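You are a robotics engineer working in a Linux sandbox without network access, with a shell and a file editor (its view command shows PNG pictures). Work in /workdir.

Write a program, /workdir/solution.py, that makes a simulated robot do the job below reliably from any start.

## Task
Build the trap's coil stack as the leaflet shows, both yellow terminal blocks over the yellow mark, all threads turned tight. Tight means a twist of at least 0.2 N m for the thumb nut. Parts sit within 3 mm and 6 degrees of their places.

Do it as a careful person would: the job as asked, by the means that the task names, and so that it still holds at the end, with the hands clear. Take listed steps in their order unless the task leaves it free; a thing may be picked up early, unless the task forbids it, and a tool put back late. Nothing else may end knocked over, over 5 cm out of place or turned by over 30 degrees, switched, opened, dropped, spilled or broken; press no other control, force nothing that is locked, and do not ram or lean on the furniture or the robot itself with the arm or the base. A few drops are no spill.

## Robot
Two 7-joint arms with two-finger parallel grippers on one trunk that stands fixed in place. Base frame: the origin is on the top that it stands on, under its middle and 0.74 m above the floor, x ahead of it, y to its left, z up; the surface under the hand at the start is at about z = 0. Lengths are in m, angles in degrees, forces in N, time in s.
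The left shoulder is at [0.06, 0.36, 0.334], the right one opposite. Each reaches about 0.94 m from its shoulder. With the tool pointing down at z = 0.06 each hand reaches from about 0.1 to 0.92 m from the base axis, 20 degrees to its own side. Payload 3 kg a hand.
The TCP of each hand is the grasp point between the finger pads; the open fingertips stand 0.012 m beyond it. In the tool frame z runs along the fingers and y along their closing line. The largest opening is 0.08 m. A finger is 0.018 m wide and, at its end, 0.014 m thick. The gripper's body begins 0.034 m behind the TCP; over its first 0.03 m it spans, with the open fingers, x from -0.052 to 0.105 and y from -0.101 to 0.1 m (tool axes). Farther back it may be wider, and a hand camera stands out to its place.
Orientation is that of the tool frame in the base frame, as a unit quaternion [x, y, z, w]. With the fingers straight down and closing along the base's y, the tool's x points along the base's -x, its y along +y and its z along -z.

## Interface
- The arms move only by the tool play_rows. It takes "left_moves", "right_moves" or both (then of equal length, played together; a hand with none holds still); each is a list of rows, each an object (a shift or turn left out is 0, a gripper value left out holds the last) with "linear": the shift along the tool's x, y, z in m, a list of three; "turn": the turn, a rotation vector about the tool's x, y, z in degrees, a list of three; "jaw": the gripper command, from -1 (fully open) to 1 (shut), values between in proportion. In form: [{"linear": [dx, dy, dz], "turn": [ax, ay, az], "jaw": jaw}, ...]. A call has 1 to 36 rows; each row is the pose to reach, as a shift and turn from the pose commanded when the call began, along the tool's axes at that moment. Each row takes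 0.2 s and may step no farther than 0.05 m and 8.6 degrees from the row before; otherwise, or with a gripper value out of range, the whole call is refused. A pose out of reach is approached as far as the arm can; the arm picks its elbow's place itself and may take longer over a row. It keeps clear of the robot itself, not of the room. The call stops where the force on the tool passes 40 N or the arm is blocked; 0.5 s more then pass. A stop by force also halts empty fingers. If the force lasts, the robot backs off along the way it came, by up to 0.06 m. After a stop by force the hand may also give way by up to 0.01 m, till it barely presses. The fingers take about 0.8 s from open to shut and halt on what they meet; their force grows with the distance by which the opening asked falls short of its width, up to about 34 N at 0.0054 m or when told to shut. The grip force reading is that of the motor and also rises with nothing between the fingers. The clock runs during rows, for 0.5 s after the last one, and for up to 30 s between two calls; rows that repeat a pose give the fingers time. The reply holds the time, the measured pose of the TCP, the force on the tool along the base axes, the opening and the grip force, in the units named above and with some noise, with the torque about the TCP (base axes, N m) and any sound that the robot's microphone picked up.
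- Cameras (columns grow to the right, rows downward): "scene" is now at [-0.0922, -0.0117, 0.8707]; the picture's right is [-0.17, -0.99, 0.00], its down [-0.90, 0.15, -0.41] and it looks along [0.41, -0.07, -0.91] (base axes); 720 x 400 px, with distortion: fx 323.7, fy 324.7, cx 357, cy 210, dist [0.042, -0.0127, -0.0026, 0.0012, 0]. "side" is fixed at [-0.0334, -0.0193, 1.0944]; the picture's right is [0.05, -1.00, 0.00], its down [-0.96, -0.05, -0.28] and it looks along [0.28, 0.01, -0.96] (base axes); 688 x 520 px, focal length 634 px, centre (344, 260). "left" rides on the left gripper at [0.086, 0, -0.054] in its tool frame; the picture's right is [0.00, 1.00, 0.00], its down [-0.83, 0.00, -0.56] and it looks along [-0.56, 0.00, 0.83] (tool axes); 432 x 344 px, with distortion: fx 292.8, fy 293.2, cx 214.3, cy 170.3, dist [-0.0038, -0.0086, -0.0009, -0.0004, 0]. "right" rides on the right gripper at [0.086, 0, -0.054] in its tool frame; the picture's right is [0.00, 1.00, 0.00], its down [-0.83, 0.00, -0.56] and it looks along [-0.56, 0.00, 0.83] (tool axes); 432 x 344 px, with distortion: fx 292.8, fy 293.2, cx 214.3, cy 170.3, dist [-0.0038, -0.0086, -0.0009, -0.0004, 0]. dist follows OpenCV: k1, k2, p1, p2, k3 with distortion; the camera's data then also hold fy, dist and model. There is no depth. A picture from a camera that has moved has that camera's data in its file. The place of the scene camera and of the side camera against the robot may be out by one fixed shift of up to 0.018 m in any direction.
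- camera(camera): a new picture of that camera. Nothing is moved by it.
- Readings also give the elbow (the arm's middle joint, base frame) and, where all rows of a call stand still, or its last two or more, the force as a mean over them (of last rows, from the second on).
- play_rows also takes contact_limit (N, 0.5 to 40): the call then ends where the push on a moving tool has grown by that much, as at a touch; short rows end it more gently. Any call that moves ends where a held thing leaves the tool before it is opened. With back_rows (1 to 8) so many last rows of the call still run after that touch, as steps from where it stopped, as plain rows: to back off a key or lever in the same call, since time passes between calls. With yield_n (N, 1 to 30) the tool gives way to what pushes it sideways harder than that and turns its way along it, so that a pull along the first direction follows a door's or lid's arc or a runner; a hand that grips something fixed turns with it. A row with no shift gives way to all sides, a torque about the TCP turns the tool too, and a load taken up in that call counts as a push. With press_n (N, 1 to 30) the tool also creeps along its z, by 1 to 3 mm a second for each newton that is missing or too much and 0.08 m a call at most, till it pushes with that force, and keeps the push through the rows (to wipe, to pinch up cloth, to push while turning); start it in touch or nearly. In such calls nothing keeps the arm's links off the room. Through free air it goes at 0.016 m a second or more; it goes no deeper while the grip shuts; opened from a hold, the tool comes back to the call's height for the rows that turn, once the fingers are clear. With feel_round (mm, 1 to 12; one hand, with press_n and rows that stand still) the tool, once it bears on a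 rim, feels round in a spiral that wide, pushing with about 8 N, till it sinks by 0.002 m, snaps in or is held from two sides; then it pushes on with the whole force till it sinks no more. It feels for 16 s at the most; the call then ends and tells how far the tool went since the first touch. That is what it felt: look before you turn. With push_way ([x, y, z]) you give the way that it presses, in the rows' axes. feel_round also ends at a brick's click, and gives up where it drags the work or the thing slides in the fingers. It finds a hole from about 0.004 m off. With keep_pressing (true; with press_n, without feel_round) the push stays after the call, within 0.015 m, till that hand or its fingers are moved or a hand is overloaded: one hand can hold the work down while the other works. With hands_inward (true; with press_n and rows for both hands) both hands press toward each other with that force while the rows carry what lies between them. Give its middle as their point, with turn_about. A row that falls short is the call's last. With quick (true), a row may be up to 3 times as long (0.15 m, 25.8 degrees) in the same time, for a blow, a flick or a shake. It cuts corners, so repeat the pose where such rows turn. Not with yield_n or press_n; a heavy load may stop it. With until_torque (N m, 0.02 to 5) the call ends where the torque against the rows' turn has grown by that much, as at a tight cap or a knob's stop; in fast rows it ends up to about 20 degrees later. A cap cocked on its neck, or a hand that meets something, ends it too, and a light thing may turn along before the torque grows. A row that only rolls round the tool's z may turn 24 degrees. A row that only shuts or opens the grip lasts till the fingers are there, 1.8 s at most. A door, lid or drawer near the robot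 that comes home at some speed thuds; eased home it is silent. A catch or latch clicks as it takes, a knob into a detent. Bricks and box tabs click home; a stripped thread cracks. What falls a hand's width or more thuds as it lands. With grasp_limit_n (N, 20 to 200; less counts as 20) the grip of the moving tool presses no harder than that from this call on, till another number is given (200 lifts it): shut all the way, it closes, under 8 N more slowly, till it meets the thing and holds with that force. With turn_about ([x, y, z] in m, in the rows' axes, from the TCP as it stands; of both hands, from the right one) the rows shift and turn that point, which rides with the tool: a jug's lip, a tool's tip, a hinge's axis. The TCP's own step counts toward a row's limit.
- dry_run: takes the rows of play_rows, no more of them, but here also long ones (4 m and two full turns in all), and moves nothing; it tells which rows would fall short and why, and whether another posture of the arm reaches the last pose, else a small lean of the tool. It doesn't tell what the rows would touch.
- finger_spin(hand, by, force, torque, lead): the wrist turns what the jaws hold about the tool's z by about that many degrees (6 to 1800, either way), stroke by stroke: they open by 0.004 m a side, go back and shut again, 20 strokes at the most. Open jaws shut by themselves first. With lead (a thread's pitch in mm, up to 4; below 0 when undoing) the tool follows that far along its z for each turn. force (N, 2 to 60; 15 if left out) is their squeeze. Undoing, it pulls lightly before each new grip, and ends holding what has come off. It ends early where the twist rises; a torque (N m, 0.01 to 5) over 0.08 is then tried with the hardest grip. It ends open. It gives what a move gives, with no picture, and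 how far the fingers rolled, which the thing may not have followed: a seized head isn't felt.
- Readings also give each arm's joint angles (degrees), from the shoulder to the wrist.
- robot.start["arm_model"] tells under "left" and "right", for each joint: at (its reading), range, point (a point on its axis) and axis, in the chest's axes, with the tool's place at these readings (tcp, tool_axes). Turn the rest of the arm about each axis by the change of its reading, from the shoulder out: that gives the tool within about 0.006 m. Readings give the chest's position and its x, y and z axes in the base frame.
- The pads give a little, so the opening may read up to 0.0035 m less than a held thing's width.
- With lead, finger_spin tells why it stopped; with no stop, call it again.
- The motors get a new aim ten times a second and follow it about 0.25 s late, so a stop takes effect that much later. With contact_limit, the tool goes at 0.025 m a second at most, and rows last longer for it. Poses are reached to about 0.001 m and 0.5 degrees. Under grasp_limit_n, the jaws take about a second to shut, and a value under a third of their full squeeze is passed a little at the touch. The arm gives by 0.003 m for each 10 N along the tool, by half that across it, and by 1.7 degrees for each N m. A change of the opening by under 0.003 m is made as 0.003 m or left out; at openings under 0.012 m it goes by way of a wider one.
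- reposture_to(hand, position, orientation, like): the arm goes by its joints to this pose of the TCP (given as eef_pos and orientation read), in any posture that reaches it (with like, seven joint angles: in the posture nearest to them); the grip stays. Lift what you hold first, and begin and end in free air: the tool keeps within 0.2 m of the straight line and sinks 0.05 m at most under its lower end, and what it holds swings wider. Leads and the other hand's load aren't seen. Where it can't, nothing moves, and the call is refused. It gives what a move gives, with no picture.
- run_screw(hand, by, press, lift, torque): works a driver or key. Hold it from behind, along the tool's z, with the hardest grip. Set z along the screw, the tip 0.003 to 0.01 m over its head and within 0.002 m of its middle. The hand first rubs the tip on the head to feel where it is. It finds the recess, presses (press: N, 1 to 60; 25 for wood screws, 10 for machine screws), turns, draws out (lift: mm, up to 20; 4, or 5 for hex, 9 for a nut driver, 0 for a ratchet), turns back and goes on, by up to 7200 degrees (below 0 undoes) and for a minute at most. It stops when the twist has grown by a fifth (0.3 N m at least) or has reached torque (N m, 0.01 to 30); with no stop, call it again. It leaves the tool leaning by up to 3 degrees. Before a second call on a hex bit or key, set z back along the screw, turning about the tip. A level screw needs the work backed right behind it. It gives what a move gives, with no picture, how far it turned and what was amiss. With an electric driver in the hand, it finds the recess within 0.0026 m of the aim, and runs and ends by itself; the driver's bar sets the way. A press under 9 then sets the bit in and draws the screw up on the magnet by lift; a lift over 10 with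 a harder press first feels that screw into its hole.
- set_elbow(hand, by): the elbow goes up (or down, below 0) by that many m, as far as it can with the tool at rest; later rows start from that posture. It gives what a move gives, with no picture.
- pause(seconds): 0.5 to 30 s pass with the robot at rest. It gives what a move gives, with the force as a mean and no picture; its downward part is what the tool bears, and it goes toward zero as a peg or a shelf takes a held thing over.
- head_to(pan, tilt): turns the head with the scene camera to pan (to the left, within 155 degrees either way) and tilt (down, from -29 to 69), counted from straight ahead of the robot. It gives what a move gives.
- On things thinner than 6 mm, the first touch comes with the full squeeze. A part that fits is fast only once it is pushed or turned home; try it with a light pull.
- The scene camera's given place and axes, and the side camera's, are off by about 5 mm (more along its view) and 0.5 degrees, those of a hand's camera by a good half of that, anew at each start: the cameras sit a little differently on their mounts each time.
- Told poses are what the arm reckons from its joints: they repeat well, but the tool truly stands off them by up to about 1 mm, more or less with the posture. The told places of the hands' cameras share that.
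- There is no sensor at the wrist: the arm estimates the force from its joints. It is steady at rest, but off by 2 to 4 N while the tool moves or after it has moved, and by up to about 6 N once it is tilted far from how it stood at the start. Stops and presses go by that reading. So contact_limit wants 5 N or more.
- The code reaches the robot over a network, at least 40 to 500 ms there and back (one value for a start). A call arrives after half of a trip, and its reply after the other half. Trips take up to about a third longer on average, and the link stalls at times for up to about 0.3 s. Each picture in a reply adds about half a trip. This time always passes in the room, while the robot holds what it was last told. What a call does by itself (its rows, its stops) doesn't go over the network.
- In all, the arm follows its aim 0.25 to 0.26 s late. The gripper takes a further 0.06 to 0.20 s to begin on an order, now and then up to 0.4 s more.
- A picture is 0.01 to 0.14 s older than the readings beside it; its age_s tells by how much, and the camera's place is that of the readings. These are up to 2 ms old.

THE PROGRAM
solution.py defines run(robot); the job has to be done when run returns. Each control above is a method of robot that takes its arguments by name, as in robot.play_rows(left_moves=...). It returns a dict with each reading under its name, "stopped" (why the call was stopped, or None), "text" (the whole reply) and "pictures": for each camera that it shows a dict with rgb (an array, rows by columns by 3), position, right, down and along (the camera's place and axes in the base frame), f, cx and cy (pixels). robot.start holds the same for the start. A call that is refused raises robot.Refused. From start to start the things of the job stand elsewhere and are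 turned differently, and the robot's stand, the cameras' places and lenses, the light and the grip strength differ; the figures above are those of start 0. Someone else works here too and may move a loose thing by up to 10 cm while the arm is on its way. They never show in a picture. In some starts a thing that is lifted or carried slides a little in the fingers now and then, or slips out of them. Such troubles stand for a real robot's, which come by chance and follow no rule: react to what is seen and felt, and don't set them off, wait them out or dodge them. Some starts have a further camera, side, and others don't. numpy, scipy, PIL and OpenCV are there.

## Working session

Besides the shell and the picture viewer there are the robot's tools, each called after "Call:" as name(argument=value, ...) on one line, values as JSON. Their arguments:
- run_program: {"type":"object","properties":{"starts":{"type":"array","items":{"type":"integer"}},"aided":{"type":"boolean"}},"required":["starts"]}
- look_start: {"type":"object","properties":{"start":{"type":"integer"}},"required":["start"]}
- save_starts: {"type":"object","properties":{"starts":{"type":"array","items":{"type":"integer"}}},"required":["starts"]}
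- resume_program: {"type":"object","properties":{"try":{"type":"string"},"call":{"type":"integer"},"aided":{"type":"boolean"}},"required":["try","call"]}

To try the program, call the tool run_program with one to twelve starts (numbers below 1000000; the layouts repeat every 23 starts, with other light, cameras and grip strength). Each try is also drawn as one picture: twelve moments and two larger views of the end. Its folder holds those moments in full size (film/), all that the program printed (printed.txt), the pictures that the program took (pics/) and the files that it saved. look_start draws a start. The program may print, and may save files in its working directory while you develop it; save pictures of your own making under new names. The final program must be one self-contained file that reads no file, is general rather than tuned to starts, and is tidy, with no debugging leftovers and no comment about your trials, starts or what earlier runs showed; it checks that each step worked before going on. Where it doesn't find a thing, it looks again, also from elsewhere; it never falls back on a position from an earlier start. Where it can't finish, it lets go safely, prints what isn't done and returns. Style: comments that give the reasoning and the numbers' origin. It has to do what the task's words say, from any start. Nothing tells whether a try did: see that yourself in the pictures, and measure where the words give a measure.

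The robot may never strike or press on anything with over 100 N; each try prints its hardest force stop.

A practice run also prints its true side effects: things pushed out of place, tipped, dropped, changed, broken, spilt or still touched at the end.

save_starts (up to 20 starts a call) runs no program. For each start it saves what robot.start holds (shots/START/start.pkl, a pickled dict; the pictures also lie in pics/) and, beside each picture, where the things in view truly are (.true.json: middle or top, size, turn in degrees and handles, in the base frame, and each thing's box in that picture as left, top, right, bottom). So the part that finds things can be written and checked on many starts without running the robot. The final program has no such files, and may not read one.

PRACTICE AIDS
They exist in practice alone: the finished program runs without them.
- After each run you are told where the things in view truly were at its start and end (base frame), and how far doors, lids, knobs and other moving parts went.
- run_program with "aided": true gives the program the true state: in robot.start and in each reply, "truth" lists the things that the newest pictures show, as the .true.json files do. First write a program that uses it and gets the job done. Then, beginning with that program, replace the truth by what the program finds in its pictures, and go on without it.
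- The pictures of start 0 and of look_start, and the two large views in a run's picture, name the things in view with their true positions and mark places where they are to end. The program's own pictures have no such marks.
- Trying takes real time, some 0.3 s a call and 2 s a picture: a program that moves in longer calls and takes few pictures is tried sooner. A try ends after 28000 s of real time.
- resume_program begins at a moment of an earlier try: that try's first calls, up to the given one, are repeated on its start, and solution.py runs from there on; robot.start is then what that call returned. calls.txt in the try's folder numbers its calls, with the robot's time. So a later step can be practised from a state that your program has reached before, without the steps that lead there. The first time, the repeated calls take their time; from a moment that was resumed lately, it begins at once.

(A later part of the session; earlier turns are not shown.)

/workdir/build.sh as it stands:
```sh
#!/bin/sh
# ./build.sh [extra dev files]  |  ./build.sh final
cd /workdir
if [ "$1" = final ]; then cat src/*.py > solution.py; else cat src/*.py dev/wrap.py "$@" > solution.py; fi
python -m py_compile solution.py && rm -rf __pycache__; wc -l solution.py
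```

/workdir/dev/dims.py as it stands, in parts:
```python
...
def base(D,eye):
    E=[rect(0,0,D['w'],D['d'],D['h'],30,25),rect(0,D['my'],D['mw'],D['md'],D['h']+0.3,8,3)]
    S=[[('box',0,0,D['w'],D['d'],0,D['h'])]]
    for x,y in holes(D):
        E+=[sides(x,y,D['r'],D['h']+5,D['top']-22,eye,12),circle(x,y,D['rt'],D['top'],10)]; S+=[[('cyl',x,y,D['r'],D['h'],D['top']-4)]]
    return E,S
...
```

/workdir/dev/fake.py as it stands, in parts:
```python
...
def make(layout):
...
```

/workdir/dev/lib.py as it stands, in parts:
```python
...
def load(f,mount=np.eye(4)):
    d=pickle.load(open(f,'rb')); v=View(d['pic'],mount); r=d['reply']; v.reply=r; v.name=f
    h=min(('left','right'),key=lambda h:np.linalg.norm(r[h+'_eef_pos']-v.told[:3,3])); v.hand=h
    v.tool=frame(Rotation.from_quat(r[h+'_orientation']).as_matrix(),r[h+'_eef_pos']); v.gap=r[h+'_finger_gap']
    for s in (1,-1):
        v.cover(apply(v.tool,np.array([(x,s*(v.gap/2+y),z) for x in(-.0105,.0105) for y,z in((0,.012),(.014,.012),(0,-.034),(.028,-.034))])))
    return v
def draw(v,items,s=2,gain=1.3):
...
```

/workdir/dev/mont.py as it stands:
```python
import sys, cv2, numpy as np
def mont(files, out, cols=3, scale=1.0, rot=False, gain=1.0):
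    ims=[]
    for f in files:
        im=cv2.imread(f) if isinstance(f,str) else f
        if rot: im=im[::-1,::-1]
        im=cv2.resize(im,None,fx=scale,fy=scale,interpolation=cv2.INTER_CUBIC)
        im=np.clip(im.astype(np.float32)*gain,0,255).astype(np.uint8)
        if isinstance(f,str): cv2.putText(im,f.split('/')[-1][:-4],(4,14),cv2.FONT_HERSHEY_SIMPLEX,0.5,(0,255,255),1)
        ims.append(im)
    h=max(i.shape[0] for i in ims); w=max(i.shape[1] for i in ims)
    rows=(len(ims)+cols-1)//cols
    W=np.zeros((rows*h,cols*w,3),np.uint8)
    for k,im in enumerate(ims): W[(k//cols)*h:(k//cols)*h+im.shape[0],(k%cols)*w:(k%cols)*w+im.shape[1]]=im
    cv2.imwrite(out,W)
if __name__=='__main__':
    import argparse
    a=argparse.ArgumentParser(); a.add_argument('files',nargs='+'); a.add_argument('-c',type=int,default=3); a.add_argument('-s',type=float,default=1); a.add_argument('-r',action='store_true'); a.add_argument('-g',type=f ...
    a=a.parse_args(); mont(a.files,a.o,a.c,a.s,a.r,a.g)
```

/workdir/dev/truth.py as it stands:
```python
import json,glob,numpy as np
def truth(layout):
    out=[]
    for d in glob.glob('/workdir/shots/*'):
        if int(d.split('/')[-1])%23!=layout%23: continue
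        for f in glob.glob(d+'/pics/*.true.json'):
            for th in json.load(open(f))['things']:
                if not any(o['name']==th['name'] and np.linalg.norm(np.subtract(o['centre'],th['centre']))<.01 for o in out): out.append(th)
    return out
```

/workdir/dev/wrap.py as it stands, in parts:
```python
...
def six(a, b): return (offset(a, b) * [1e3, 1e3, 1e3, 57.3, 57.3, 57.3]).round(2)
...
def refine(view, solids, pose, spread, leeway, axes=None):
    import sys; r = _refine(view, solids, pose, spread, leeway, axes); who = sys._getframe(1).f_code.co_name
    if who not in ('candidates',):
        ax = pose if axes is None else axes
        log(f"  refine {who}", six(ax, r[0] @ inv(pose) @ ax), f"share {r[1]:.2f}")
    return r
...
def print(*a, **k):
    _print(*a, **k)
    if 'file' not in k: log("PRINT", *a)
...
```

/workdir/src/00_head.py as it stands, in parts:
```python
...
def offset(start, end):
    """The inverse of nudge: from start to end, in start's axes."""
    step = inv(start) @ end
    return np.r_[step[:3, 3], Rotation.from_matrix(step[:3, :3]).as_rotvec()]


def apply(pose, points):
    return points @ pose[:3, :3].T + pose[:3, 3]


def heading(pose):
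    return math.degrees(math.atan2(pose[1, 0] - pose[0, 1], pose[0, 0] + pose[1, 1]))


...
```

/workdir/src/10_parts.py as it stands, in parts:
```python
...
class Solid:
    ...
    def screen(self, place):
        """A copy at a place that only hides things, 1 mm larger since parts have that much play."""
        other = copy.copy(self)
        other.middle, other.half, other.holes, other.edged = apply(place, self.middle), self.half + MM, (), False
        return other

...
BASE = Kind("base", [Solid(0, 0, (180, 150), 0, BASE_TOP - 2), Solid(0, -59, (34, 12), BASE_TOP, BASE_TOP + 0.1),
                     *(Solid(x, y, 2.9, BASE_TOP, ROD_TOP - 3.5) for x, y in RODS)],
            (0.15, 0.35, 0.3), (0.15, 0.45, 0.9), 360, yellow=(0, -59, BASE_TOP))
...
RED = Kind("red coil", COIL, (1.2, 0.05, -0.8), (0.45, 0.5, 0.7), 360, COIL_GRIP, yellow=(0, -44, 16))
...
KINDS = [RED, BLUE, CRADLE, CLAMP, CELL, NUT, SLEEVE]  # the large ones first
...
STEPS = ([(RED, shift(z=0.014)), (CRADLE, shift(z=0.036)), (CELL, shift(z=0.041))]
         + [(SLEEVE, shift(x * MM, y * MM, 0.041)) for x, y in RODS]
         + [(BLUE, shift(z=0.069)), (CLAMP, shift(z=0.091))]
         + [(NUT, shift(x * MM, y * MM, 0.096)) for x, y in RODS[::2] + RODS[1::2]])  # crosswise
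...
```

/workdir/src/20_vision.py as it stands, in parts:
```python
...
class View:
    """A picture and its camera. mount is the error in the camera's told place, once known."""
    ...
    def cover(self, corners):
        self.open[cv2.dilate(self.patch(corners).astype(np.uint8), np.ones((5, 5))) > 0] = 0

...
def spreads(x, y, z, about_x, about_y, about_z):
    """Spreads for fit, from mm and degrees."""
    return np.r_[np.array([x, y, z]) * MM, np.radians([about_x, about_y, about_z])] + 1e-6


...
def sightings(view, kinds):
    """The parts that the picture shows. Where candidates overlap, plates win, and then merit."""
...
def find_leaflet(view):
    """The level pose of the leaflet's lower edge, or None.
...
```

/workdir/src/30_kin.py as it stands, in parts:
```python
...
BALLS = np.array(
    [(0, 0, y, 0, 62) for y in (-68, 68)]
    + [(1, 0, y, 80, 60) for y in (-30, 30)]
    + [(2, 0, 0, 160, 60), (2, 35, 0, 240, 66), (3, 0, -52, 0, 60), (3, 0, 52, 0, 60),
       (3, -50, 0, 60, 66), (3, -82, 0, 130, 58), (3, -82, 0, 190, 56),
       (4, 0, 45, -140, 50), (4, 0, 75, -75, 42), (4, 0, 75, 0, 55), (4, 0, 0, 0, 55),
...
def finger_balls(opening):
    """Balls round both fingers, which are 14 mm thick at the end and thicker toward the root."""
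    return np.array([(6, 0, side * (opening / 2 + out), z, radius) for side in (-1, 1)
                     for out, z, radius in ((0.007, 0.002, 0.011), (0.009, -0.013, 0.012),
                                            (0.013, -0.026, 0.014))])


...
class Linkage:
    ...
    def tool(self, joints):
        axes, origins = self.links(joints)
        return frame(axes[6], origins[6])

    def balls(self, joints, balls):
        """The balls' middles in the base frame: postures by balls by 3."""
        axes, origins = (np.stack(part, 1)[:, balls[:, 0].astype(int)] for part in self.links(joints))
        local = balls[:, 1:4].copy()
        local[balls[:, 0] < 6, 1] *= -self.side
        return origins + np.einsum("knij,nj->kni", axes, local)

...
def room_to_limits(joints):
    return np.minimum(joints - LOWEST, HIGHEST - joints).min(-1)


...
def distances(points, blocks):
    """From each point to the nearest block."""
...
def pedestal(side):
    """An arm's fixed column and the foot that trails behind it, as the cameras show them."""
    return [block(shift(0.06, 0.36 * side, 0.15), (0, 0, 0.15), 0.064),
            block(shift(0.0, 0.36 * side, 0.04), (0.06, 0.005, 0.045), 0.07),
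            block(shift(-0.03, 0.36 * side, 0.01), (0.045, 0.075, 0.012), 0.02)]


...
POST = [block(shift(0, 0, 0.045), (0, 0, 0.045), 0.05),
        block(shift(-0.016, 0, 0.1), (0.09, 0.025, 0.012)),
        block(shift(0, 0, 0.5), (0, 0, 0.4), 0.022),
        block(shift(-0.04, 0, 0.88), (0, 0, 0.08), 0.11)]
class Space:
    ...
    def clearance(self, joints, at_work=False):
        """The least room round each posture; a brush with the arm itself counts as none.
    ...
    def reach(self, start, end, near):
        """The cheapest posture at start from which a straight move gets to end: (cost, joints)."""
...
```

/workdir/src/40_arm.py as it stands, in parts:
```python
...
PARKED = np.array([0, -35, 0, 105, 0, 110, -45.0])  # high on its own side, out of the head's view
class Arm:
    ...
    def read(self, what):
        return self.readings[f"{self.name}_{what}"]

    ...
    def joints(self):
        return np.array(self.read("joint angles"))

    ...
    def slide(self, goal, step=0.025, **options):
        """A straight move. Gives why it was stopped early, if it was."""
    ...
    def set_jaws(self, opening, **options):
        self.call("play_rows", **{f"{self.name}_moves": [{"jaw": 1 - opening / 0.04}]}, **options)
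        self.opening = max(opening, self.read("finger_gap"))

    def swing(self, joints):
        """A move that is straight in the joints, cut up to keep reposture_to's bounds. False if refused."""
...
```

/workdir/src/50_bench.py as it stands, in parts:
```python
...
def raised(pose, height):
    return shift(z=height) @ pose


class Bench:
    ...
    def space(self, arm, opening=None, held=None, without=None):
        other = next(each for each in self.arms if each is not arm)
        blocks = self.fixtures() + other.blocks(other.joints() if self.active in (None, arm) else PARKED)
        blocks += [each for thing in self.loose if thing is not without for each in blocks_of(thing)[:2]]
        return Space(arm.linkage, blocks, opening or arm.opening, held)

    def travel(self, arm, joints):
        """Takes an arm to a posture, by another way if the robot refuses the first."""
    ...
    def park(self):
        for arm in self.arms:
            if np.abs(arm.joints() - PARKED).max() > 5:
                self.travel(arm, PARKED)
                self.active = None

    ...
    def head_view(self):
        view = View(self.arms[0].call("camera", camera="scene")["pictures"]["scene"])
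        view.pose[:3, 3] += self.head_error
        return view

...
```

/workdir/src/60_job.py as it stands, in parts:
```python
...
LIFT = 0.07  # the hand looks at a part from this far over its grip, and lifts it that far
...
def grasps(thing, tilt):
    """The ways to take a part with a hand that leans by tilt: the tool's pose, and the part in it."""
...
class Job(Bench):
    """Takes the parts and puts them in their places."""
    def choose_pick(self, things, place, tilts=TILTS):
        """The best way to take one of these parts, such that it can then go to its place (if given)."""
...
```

```bash
cd /workdir; for s in 0 4 13; do stat -c '%w %y' runs/010_start$s/log.txt; done; cut -c1-250 runs/010_start0/log.txt; tail -42 runs/010_start4/log.txt | cut -c1-250;  grep -v camera runs/010_start13/log.txt | sed -n 10,36p | cut -c1-330
```

```text
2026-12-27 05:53:11.989375361 +0000 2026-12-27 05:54:40.385379089 +0000
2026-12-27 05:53:11.701375348 +0000 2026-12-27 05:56:13.025442335 +0000
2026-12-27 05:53:12.305375374 +0000 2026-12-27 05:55:49.297381996 +0000
[   2.5|     2] #1 repost l  p=[366.4 360.  641.6] F=[1.4, -2.0, -1.1] gap=79.9/0.0 dq=0.9 q=[  0. -35.   0. 105.   0. 110. -45.]  
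[   4.7|     4] #2 repost r  p=[ 366.9 -360.2  642. ] F=[2.1, 0.9, 0.0] gap=79.9/0.0 dq=0.9 q=[  0. -35.   0. 105.   0. 110. -45.]  
[   4.7|     6] #3 camera scene
[   4.7|     6]   refine find_leaflet [ 2.6   4.09 -2.49  0.79  0.02  0.19] share 1.00
[   9.4|    12] #4 repost l  p=[368.6   3.8 261.6] F=[-0.6, -1.1, -1.4] gap=79.9/0.1 dq=1.2 q=[ 38.  -8.  11. 139.   2.  49. -73.]  
[   9.4|    13] #5 camera left
[  13.6|    17] #6 repost l  p=[352.1 -76.5 198.9] F=[0.6, -1.4, -0.1] gap=79.9/0.0 dq=0.9 q=[  32.    8.   24.  131.   -5.   42. -180.]  
[  13.6|    18] #7 camera left
[  20.9|    24] #8 repost l  p=[293.5 -49.6 226. ] F=[0.5, -3.1, 0.4] gap=79.9/0.1 dq=2.3 q=[ 33.  -5.  28. 141.   3.  43.  58.]  
[  20.9|    25] #9 camera left
[  20.9|    26]   calibrate (18.0s) left mount [ 0.24 -0.55  2.93  0.17  0.01  0.24] base [350.67 -50.52] -90.37
[  25.1|    29] #10 repost l  p=[366.6 359.5 641.7] F=[0.4, -2.1, 0.3] gap=79.9/0.1 dq=0.8 q=[  0. -35.   0. 105.   0. 110. -45.]  
[  27.6|    32] #11 repost r  p=[404.3 -81.3 261.9] F=[1.6, 0.6, 0.7] gap=79.9/0.1 dq=1.0 q=[  30.  -13.    9.  144.    3.   49. -113.]  
[  27.6|    33] #12 camera right
[  33.1|    38] #13 repost r  p=[320.7 -50.6 199.3] F=[2.0, 0.7, 0.1] gap=79.9/0.1 dq=2.2 q=[ 29. -12.  22. 154.   7.  38.  45.]  
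[  33.1|    40] #14 camera right
[  40.3|    45] #15 repost r  p=[372.8 -12.9 226.1] F=[1.3, 1.4, 0.9] gap=79.9/0.0 dq=9.9 q=[  59.   -5.  -11.  141.   -1.   43. -191.]  
[  40.3|    47] #16 camera right
[  40.3|    47]   calibrate (21.2s) right mount [-0.08  0.85 -4.09  0.33  0.32 -0.28] base [349.93 -49.75] -89.98
[  40.3|    52]   note (5.0s) cradle 395.4,139.2,93 m0.85; blue 458.7,-208.6,-102 m0.60; clamp 180.1,-158.0,106 m0.56; red 189.6,77.9,177 m0.53; cell 327.0,368.0,140 m0.63; sleeve 246.0,256.4,-0 m0.63; sleeve 113.2,215.9,0 m0.62; sleeve 184.5,160.3,-
[  40.3|    52]   choose_entry (0.0s) cost 1.51 turn 0 drop 0.0
[  40.3|    52]   choose_pick (0.1s) right red coil at [189.65  77.86] tilt 0 cost -0.17
[  47.9|    58] #17 repost r  p=[189.2  78.2  88.2] F=[1.7, 0.6, 0.9] gap=79.9/0.1 dq=2.1 q=[  47.   15.   24.  145.  -15.   22. -182.]  
[  47.9|    59] #18 camera right
[  47.9|    60]   note (1.0s) red 189.8,77.7,177 m0.45
[  50.6|    62] #19 play_r r  p=[189.8  77.2  53.7] F=[1.3, 0.5, 1.6] gap=79.9/0.0   
[  53.0|    64] #20 play_r r {'contact_limit': 7} p=[189.2  77.6  18.7] F=[1.5, 1.4, 1.6] gap=79.9/0.0   
[  54.8|    68] #21 play_r r {'grasp_limit_n': 200} p=[189.4  77.2  18.5] F=[1.8, 2.3, 1.4] gap=73.9/34.1   
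[  56.3|    70] #22 play_r r  p=[189.8  77.   88.6] F=[1.4, 0.2, -3.0] gap=73.9/33.8   
[  56.3|    70]   choose_entry (0.0s) cost 1.47 turn 0 drop 0.0
[  56.3|    70]   route (0.0s) 3 postures
[  58.9|    74] #23 repost r  p=[180.  202.1 169.5] F=[2.6, -0.8, -1.6] gap=73.9/33.5 dq=0.9 q=[  52.   15.   25.  132.  -21.   19. -118.]  
[  63.7|    82] #24 repost r  p=[350.2 -49.6 146.3] F=[0.9, 1.0, -2.6] gap=73.9/33.8 dq=7.3 q=[ 55.  -0.  -8. 152.  -0.  29.  47.]  
[  63.7|    83] #25 camera right
[  63.7|    83]   refine check_grip [-0.59 -0.09 -0.59  0.14  0.35 -0.24] share 0.71
[  63.7|    83]   refine check_base [ 0.34  0.49  0.   -0.    0.   -0.01] share 0.96
[  65.2|    85] #26 play_r r  p=[349.9 -50.7 130.6] F=[0.9, 0.9, -2.7] gap=73.9/34.5   
[  67.6|    88] #27 play_r r {'contact_limit': 7} p=[350.4 -49.9  98.2] F=[1.8, 0.0, -2.9] gap=73.9/34.0   stopped in row 9 (right hand): the force on the tool changed by as much as was asked; the commanded pose now l
[  67.6|    88] PRINT Trying again: the red coil stopped 66 mm short of its place.
[  67.6|    88] PRINT Traceback (most recent call last):
  File "solution.py", line 1262, in do_step
    self.put(pick.arm, self.choose_entry(pick.arm, pick.arm.held, place))
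    ~~~~~~~~^^^^^^^^^^^^^^^^^^^^^^^^^^^^^^^^^^^^^^^^^^^^^^^^^^^^^^^^^^^^^
  File "solution.py", line 1227, in put
    raise Trouble(f"the {kind.name} stopped {short / MM:.0f} mm short of its place")
<run_path>.Trouble: the red coil stopped 66 mm short of its place

During handling of the above exception, another exception occurred:

Traceback (most recent call last):
  File "solution.py", line 1346, in run
    try: _run(Proxy(robot))
         ~~~~^^^^^^^^^^^^^^
  File "solution.py", line 1284, in run
    job.do_step(kind, place)
    ~~~~~~~~~~~^^^^^^^^^^^^^
  File "solution.py", line 1266, in do_step
    self.recover()
    ~~~~~~~~~~~~^^
  File "solution.py", line 1274, in recover
    raise RuntimeError("held")
RuntimeError: held

[  67.6|    88] PRINT end t=68 real=88
[ 120.6|   164] #67 repost l  p=[416.1  85.7 100.6] F=[-0.3, -1.4, -0.1] gap=31.7/0.0 dq=2.9 q=[ 16.  11.  20. 147. -10.  23. -45.]  
[ 120.6|   165] #68 camera left
[ 120.6|   165]   note (0.3s) sleeve 416.4,86.1,0 m0.63
[ 122.1|   167] #69 play_r l  p=[415.9  85.6  65.8] F=[-0.2, -1.5, -0.1] gap=31.7/0.1   
[ 124.3|   169] #70 play_r l {'contact_limit': 7} p=[416.5  86.2  30.5] F=[-1.1, -0.5, 1.0] gap=31.7/0.1   
[ 125.3|   170] #71 play_r l {'grasp_limit_n': 200} p=[416.5  86.2  30.5] F=[-1.0, -0.7, 1.7] gap=14.6/37.7   
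[ 126.5|   172] #72 play_r l  p=[415.7  86.3 100.5] F=[-1.5, -0.1, -0.9] gap=14.6/37.5   
[ 126.5|   172]   choose_entry (0.1s) cost 0.65 turn 105 drop 0.006
[ 126.5|   172]   route (0.0s) 3 postures
[ 128.6|   175] #73 repost l  p=[555.4  84.6 154.4] F=[0.3, -1.0, 0.0] gap=14.6/38.1 dq=1.1 q=[ 29.  17.  -1. 125.  10.  36.   4.]  
[ 130.0|   176] #74 repost l  p=[384.6 -95.9 158.4] F=[-0.8, -0.6, -1.1] gap=14.6/38.2 dq=1.0 q=[ 42.  17.  13. 125.  -6.  39. -17.]  
[ 130.0|   177] #75 camera left
[ 130.0|   177]   refine check_grip [-1.4   0.35 -0.33 -0.16  1.26  0.01] share 0.64
[ 130.0|   177]   refine check_base [-0.56  0.99 -0.   -0.    0.    0.  ] share 0.93
[ 131.0|   178] #76 play_r l  p=[385.7 -93.  143. ] F=[-1.8, -0.8, 0.1] gap=14.6/37.9   
[ 134.2|   181] #77 play_r l {'contact_limit': 7} p=[385.7 -94.2  92.1] F=[0.6, -3.1, 0.1] gap=14.6/37.7   stopped in row 13 (left hand): the force on the tool changed by as much as was asked; the commanded pose now l
[ 134.2|   181] PRINT Trying again: the spacer sleeve stopped 15 mm short of its place.
[ 134.2|   181] PRINT Traceback (most recent call last):
  File "solution.py", line 1262, in do_step
    self.put(pick.arm, self.choose_entry(pick.arm, pick.arm.held, place))
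    ~~~~~~~~^^^^^^^^^^^^^^^^^^^^^^^^^^^^^^^^^^^^^^^^^^^^^^^^^^^^^^^^^^^^^
  File "solution.py", line 1227, in put
    raise Trouble(f"the {kind.name} stopped {short / MM:.0f} mm short of its place")
<run_path>.Trouble: the spacer sleeve stopped 15 mm short of its place

During handling of the above exception, another exception occurred:

Traceback (most recent call last):
  File "solution.py", line 1346, in run
    try: _run(Proxy(robot))
         ~~~~^^^^^^^^^^^^^^
  File "solution.py", line 1284, in run
    job.do_step(kind, place)
    ~~~~~~~~~~~^^^^^^^^^^^^^
  File "solution.py", line 1266, in do_step
    self.recover()
    ~~~~~~~~~~~~^^
  File "solution.py", line 1274, in recover
    raise RuntimeError("held")
RuntimeError: held

[ 134.2|   181] PRINT end t=134 real=181
[  35.3|    41] #13 repost r  p=[320.6 -50.  199.1] F=[0.0, 0.1, 0.8] gap=79.9/0.0 dq=2.4 q=[ 29. -12.  22. 154.   8.  38.  45.]  
[  42.8|    49] #15 repost r  p=[371.7 -12.  226. ] F=[-1.6, 0.6, -0.6] gap=79.9/0.0 dq=8.4 q=[  57.   -5.   -9.  141.   -1.   43. -191.]  
[  42.8|    51]   calibrate (23.1s) right mount [-1.49  0.03 -4.85  0.27 -0.1   0.08] base [350.89 -49.85] -89.91
[  42.8|    55]   note (4.3s) cradle 349.9,193.8,82 m0.84; clamp 134.0,-146.6,167 m0.69; red 98.4,161.9,24 m0.63; blue 479.6,-359.0,-174 m0.61; cell 340.3,361.1,51 m0.67; sleeve 512.8,314.5,-0 m0.59; sleeve 244.6,5.6,0 m0.46; nut 348.1,-336.8,0 m0.43; nut 338.6,-211.9,0 m0.40; nut 215.9,-331.9,0 m0.37; sleeve 229.6,75.0,0 m0.37;
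[  42.8|    55]   choose_entry (0.0s) cost 0.91 turn 0 drop 0.0
[  42.8|    55]   choose_pick (0.1s) right red coil at [ 98.44 161.88] tilt 0 cost 0.05
[  42.8|    59] REFUSED reposture_to it found no way there; nothing moved
[  42.8|    59]   route (0.0s) 3 postures
[  50.7|    62] #17 repost r  p=[225.   68.6  71.3] F=[-1.5, -0.9, -0.7] gap=79.9/0.1 dq=1.2 q=[  36.   28.   34.  127.  -25.   55. -170.]  
[  50.7|    63] REFUSED reposture_to it found no way there; nothing moved
[  50.7|    63]   route (0.0s) 3 postures
[  52.8|    64] #18 repost r  p=[352.3 125.4  97.1] F=[-0.1, 0.0, -1.8] gap=79.9/0.0 dq=0.6 q=[  36.   32.   29.  113.  -43.   57. -166.]  
[  52.8|    65] REFUSED reposture_to it found no way there; nothing moved
[  52.8|    65]   route (0.0s) 3 postures
[  54.9|    66] #19 repost r  p=[298.6 184.  207.6] F=[-0.4, 0.5, -1.3] gap=79.9/0.1 dq=0.1 q=[  32.   22.   43.  116.  -49.   57. -174.]  
[  54.9|    67] REFUSED reposture_to it found no way there; nothing moved
[  54.9|    67] PRINT Trying again: no way was found for the right arm.
[  56.4|    68] #20 play_r r  p=[298.9 183.7 207.1] F=[-0.4, 0.5, -1.1] gap=79.9/0.0   
[  57.5|    69] #21 play_r r  p=[298.9 183.8 207.1] F=[-0.2, 0.7, -1.2] gap=79.9/0.0   
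[  57.5|    69]   choose_entry (0.0s) cost 0.84 turn 0 drop 0.0
[  57.5|    69]   choose_pick (0.1s) right red coil at [ 98.44 161.88] tilt 0 cost -0.05
[  57.5|    70] REFUSED reposture_to it found no way there; nothing moved
[  57.5|    70]   route (0.0s) 3 postures
[  59.9|    71] #22 repost r  p=[378.1  39.1 194.8] F=[-0.4, -0.6, -0.5] gap=79.9/0.0 dq=3.0 q=[  25.    6.   33.  136.  -50.   44. -154.]  
[  59.9|    72] REFUSED reposture_to it found no way there; nothing moved
[  59.9|    72]   route (0.0s) 3 postures
[  61.9|    74] #23 repost r  p=[456.3  22.5 130.3] F=[-0.4, -0.5, 0.6] gap=79.9/0.1 dq=1.0 q=[  18.   23.   34.  126.  -69.   52. -151.]  
```

```bash
cd /workdir; cat >> dev/lib.py <<'E'
KN={k.name:k for k in KINDS}
def loadv(run,n):
    d=pickle.load(open(f'/workdir/runs/{run}/v{n:03d}.pkl','rb')); r=d['reply']; st=d['state']; v0=View(d['pic'])
    h=min(('left','right'),key=lambda h:np.linalg.norm(r[h+'_eef_pos']-v0.told[:3,3]))
    if v0.size[0]!=432: v0.pose[:3,3]+=st['head_error']; v0.st=st; return v0
    v=load(f'/workdir/runs/{run}/v{n:03d}.pkl',st['arms'][h]['mount']); v.st=st; v.arm=st['arms'][h]; return v
E
python - <<'E'
exec(open('/workdir/dev/fake.py').read().split("if __name__")[0])
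j=make(13); p=j.choose_pick([t for t in j.loose if t.kind is RED],STEPS[0][1]); a=p.arm
print(a.name,p.joints, a.linkage.tool(p.joints)[:3,3])
sp=j.space(a,.08); M=a.linkage.balls(p.joints[None],sp.hand)[0]
for name,bl in (('post',POST),('otherped',pedestal(1)),('own',pedestal(-1))):
    d=distances(M,bl)-sp.hand[:,4]; d[sp.hand[:,0]<3]=9; k=d.argsort()[:3]; print(name,[(int(i),sp.hand[i].round(3).tolist(),round(float(d[i]),3)) for i in k])
ims=[]
for run,n in (('010_start0',25),('010_start4',75)):
    v=loadv(run,n); k=KN[v.arm['held'][0]]
    pose,sh=refine(v,k.solids,v.tool@v.arm['held'][1],spreads(2,.3,1,.3,1.5,.7),.0025,v.tool)
    ims.append(draw(v,[(k.solids,pose)],2,1.5)); v.cover(apply(pose,k.corners))
    scr=[s.screen(p) for n_,p in v.st['built'] for s in KN[n_].solids]
    b,sh=refine(v,BASE.solids+scr,v.arm['base'],spreads(1.5,1.5,0,0,0,.4),.0025); print(b[:2,3]*1e3,heading(b),sh,v.arm['base'][:2,3]*1e3,heading(v.arm['base']))
    ims.append(draw(v,[(BASE.solids+scr,b)],2,1.5))
mont(ims,'/workdir/pics/m.png',2)
E
grep -E "refine (check|verify)|calibrate" runs/010_start4/log.txt | cut -c1-150
```

```text
right [ 30.798  35.036  52.183 128.873 -47.434  38.009   3.955] [0.099 0.164 0.089]
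post [(13, [4.0, 0.0, 0.075, 0.0, 0.055], 0.013), (12, [4.0, 0.0, 0.075, -0.075, 0.042], 0.032), (11, [4.0, 0.0, 0.045, -0.14, 0.05], 0.069)]
otherped [(23, [6.0, -0.03, 0.0, -0.058, 0.022], 0.085), (16, [5.0, -0.088, 0.0, -0.005, 0.05], 0.086), (17, [5.0, -0.088, 0.0, 0.04, 0.048], 0.088)]
own [(6, [3.0, 0.0, -0.052, 0.0, 0.06], 0.249), (11, [4.0, 0.0, 0.045, -0.14, 0.05], 0.263), (8, [3.0, -0.05, 0.0, 0.06, 0.066], 0.263)]
[350.426 -50.083] -90.00414692910404 0.9580838323353293 [349.93  -49.745] -89.97694030560052
[350.451 -47.566] -90.06077768516415 0.9225806451612903 [349.445 -48.146] -90.05232703884255
[  20.1|    26]   calibrate (16.9s) left mount [ 1.44  1.71 -2.73 -0.31 -0.29  0.38] base [349.45 -48.15] -90.05
[  37.9|    46]   calibrate (20.1s) right mount [-1.84  1.67 -8.61  0.26  0.28 -0.15] base [349.84 -49.33] -89.96
[  60.9|    78]   refine check_grip [ 0.38 -0.41  0.4   0.29  0.12  0.04] share 0.70
[  60.9|    79]   refine check_base [ 0.07  0.77 -0.   -0.    0.    0.03] share 0.91
[  69.2|    91]   refine verify [-0.62 -0.02 -0.19  0.08  0.22 -0.06] share 0.80
[  85.7|   114]   refine check_grip [ 0.61 -0.32  0.56 -0.04 -0.35  0.05] share 0.72
[  85.7|   114]   refine check_base [ 0.33  0.26 -0.    0.   -0.    0.  ] share 0.92
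[  93.5|   127]   refine verify [-0.08 -0.13 -0.22 -0.07 -0.11 -0.27] share 0.79
[ 109.7|   150]   refine check_grip [-0.81  0.26  0.55 -0.07  1.21  0.59] share 0.95
[ 109.7|   150]   refine check_base [ 0.14  0.5  -0.   -0.    0.    0.03] share 0.96
[ 116.6|   160]   refine verify [ 0.29 -0.02 -2.55 -0.19  0.56  0.16] share 0.86
[ 130.0|   177]   refine check_grip [-1.4   0.35 -0.33 -0.16  1.26  0.01] share 0.64
[ 130.0|   177]   refine check_base [-0.56  0.99 -0.   -0.    0.    0.  ] share 0.93
```

View /workdir/pics/m.png

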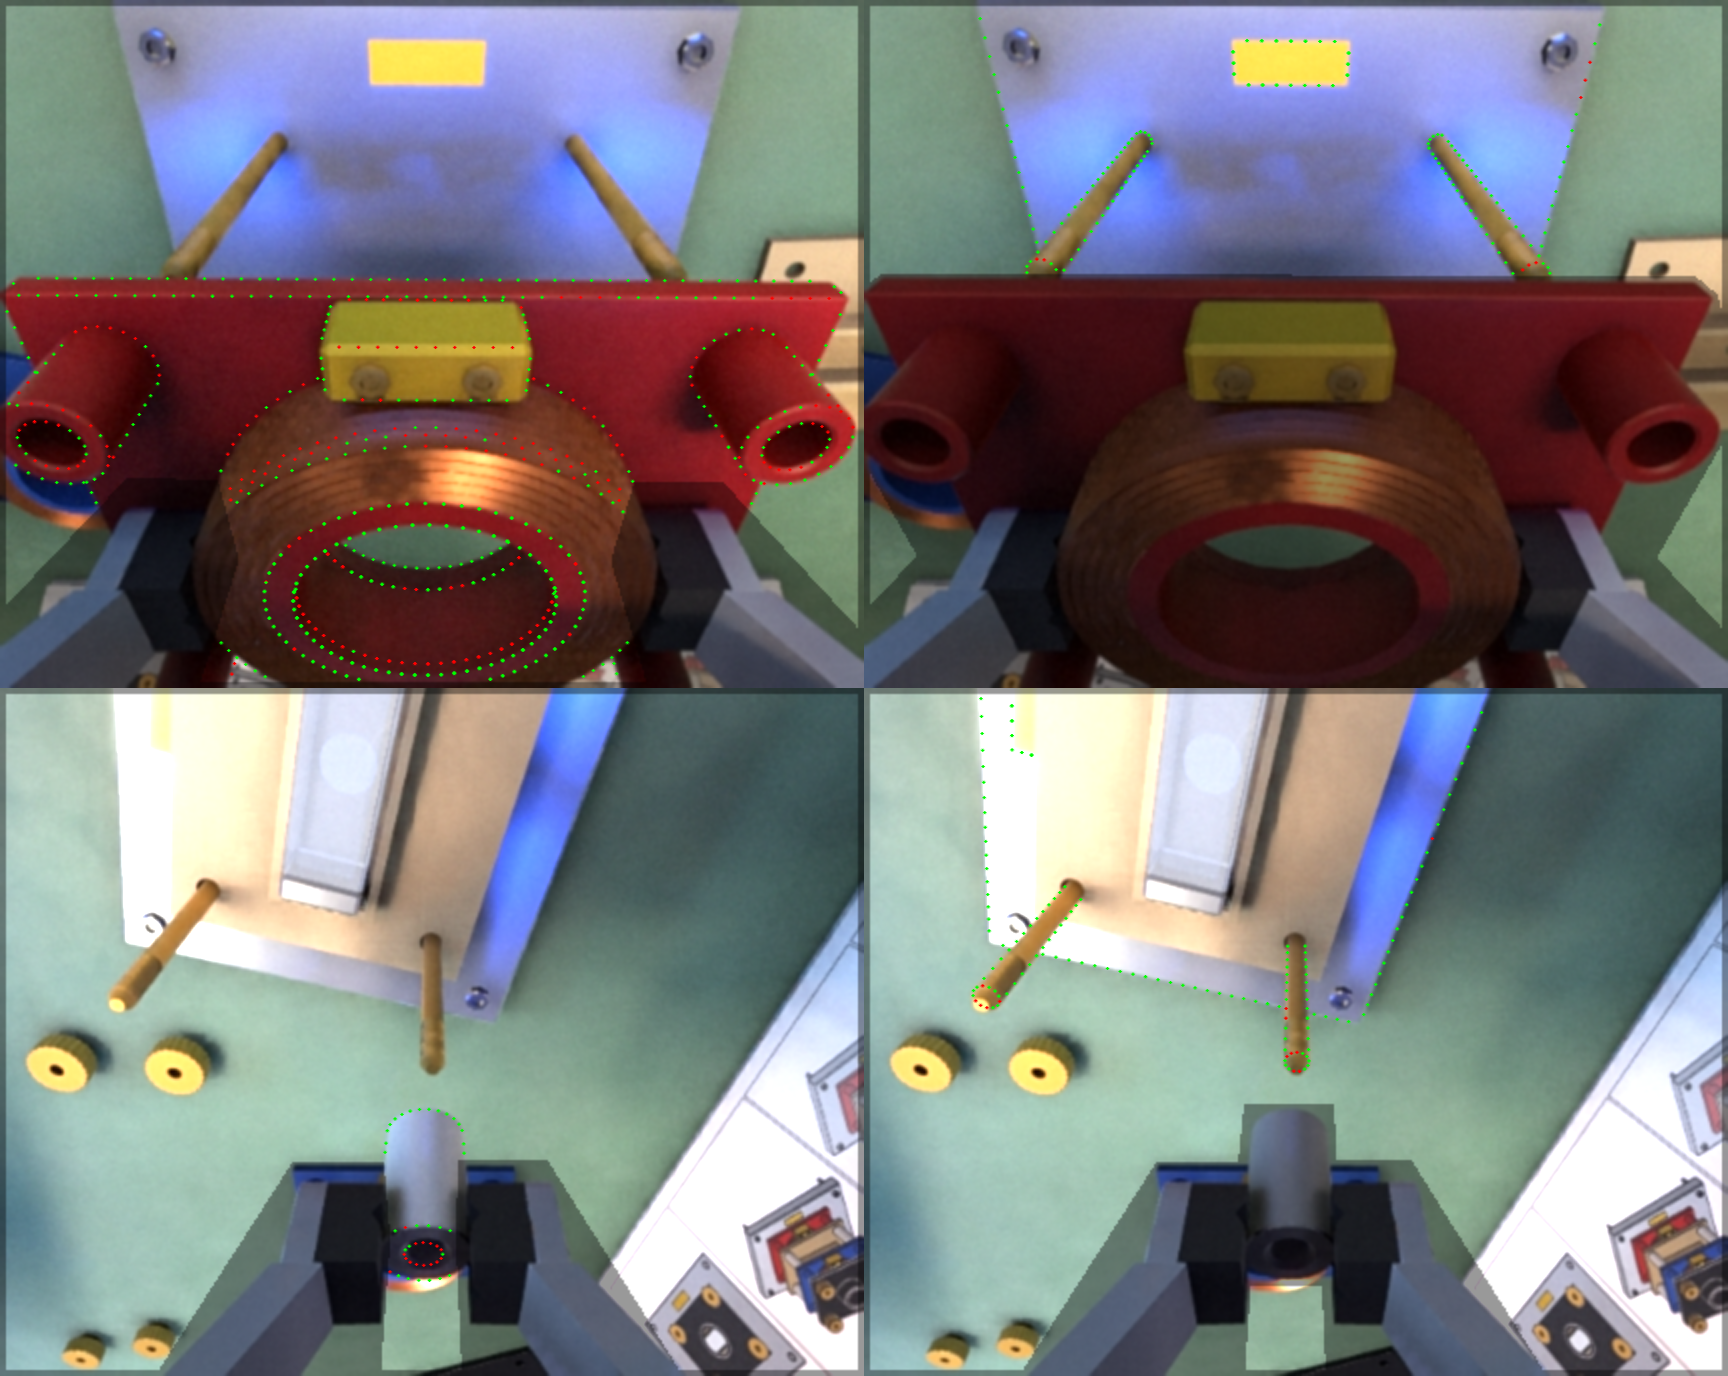

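```bash
cd /workdir; cat > dev/gen_tight.py <<'E'
exec(open('/workdir/dev/fake.py').read().split("if __name__")[0])
def parts(link,q,opening=.05):
    B=np.vstack([BALLS,finger_balls(opening)]); M=link.balls(q[None],B)[0]; out={}
    for name,bl,lo in (('foot',POST[:1],1),('plate',POST[1:2],1),('bar',POST[2:3],1),('oped',pedestal(-link.side),1),('own',pedestal(link.side),3)):
        d=distances(M,bl)-B[:,4]; d[B[:,0]<lo]=9; out[name]=(round(float(d.min()),3),int(d.argmin()))
    P=np.linalg.norm(M[B[:,0]>=4,None]-M[None,B[:,0]<=2],axis=2)-B[B[:,0]>=4,4,None]-B[B[:,0]<=2,4]
    out['self']=(round(float(P.min()),3),int(np.flatnonzero(B[:,0]>=4)[P.min(1).argmin()]))
    return out
if __name__=='__main__':
  L=[]; rng=np.random.default_rng(1)
  for layout in range(23):
    j=make(layout)
    for t in j.loose:
        for a in j.arms:
            sp=j.space(a,t.kind.opening,without=t); c=[]
            if min(np.hypot(*t.pose[:2,3]),np.hypot(t.pose[0,3]-.06,abs(t.pose[1,3])-.36))>.26: continue
            for tilt in (0,15,30):
                for g,h in list(grasps(t,tilt))[::3]:
                    f=sp.reach(raised(g,LIFT),g,PARKED)
                    if f: c.append((f[0]+tilt/30,f[1]))
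            if c:
                q=min(c,key=lambda x:x[0])[1]; p=parts(a.linkage,q); m=min(p.items(),key=lambda x:x[1])
                if m[1][0]<.045: L.append((a.name,q.round(1).tolist(),m[0],*m[1]))
  L.sort(key=lambda x:(x[2],x[3])); print(len(L)); print([(x[2],x[3],x[4]) for x in L]); pickle.dump(L,open('/tmp/tight.pkl','wb'))
E
python dev/gen_tight.py
```

```text
122
[('bar', 0.011, 13), ('bar', 0.011, 14), ('bar', 0.012, 13), ('bar', 0.013, 13), ('bar', 0.013, 13), ('bar', 0.013, 13), ('bar', 0.013, 13), ('bar', 0.013, 12), ('bar', 0.013, 13), ('bar', 0.014, 13), ('bar', 0.014, 13), ('bar', 0.015, 13), ('bar', 0.016, 13), ('bar', 0.018, 13), ('bar', 0.018, 13), ('bar', 0.018, 13), ('bar', 0.019, 13), ('bar', 0.019, 13), ('bar', 0.02, 13), ('bar', 0.02, 13), ('bar', 0.02, 13), ('bar', 0.02, 14), ('bar', 0.021, 16), ('bar', 0.022, 13), ('bar', 0.022, 13), ('bar', 0.023, 13), ('bar', 0.024, 13), ('bar', 0.025, 13), ('bar', 0.026, 13), ('bar', 0.026, 13), ('bar', 0.026, 13), ('bar', 0.027, 11), ('bar', 0.027, 13), ('bar', 0.027, 13), ('bar', 0.027, 13), ('bar', 0.028, 13), ('bar', 0.028, 11), ('bar', 0.028, 13), ('bar', 0.029, 13), ('bar', 0.029, 13), ('bar', 0.029, 13), ('bar', 0.031, 13), ('bar', 0.031, 13), ('bar', 0.035, 13), ('bar', 0.035, 10), ('bar', 0.037, 13), ('bar', 0.037, 12), ('bar', 0.038, 13), ('bar', 0.039, 12), ('bar', 0.04, 13), ('bar', 0.041, 12), ('foot', 0.02, 33), ('oped', 0.011, 24), ('oped', 0.014, 13), ('oped', 0.014, 13), ('oped', 0.014, 13), ('oped', 0.015, 13), ('oped', 0.016, 13), ('oped', 0.019, 13), ('oped', 0.019, 13), ('oped', 0.02, 13), ('oped', 0.02, 13), ('oped', 0.021, 13), ('oped', 0.022, 13), ('oped', 0.023, 13), ('oped', 0.023, 13), ('oped', 0.023, 24), ('oped', 0.023, 23), ('oped', 0.027, 13), ('oped', 0.03, 13), ('oped', 0.032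, 13), ('oped', 0.033, 13), ('oped', 0.033, 13), ('oped', 0.033, 13), ('oped', 0.034, 24), ('oped', 0.034, 13), ('oped', 0.035, 13), ('oped', 0.04, 13), ('oped', 0.04, 32), ('oped', 0.041, 24), ('own', 0.006, 24), ('own', 0.011, 24), ('own', 0.011, 24), ('own', 0.013, 32), ('own', 0.013, 24), ('own', 0.014, 32), ('own', 0.016, 32), ('own', 0.018, 32), ('own', 0.023, 24), ('own', 0.024, 27), ('own', 0.027, 24), ('own', 0.027, 32), ('own', 0.029, 32), ('own', 0.031, 32), ('own', 0.033, 27), ('own', 0.033, 32), ('own', 0.034, 32), ('own', 0.038, 32), ('own', 0.04, 32), ('own', 0.04, 27), ('own', 0.041, 32), ('own', 0.041, 32), ('plate', 0.025, 22), ('plate', 0.028, 22), ('plate', 0.03, 22), ('plate', 0.032, 21), ('plate', 0.037, 33), ('plate', 0.039, 23), ('plate', 0.04, 27), ('plate', 0.043, 23), ('self', 0.003, 16), ('self', 0.005, 12), ('self', 0.009, 12), ('self', 0.013, 12), ('self', 0.013, 12), ('self', 0.013, 12), ('self', 0.016, 12), ('self', 0.017, 12), ('self', 0.017, 12), ('self', 0.029, 12), ('self', 0.031, 12), ('self', 0.033, 12)]
```

```bash
cd /workdir; python - <<'E'
import pickle,inspect
L=pickle.load(open('/tmp/tight.pkl','rb'))
sel=[x for i,x in enumerate(L) if (x[2]=='bar' and i%3==0) or (x[2] in('oped','own') and i%2==0) or x[2] in('plate','foot') or (x[2]=='self' and i%2==0)]
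print(len(sel))
src=open('dev/gen_tight.py').read(); parts=src[src.index('def parts'):src.index("if __name__=='__main__':\n  L")]
open('dev/x_margin.py','w').write(parts+f'''
SEL={sel!r}
def _run(robot):
    job=Job(robot); job.park(); v=job.head_view(); job.leaflet=find_leaflet(v); job.base=sightings(v,[BASE])[0].pose
    k={{-15:0,-5:1,5:2,15:3}}[min((-15,-5,5,15),key=lambda y:abs(y-job.base[1,3]*100))]
    for a in job.arms: a.set_jaws(.05)
    for name,q,what,d,ball in sorted(SEL[k::4]):
        arm=[a for a in job.arms if a.name==name][0]; q=np.array(q)
        try:
            if job.active not in (None,arm): job.travel(job.active,PARKED)
            sp=job.space(arm)
            if sp.clearance(q[None])[0]<0: continue
            rng=np.random.default_rng(0); c=q+rng.normal(0,7,(300,7)); c=c[room_to_limits(c)>4]
            c=c[np.argsort(-sp.clearance(c))[:25]]; q0=max(c,key=lambda x:min(v[0] for v in parts(arm.linkage,x).values()))
            job.travel(arm,q0); path=np.linspace(q0,q,7); last=None
            for p in path[1:]:
                if not arm.swing(p): break
                last=p
            near=lambda x:min(parts(arm.linkage,x).items(),key=lambda y:y[1])
            if last is path[-1] or (last is not None and np.allclose(last,q)): print('OK  ',what,d,ball,near(arm.joints()))
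            else:
                print('REF ',what,d,ball,'ok',near(arm.joints()),'refused',near(p))
                way=offset(arm.aim,arm.linkage.tool(q)); rows=[dict(linear=(way[:3]*i/4).tolist(),turn=np.degrees(way[3:]*i/4).tolist()) for i in range(1,5)]
                print('    dry',robot._r.dry_run(**{{name+'_moves':rows}})['text'][:330].replace('\\n',' '))
                try: arm.slide(arm.linkage.tool(q)); print('    slid',near(arm.joints()))
                except Trouble as t: print('    short',six(arm.linkage.tool(q),arm.pose()),near(arm.joints()))
            job.travel(arm,q0)
        except Trouble as t: print('TROUBLE',what,d,t)
''')
E
./build.sh dev/x_margin.py
```

```text
57
1383 solution.py
```

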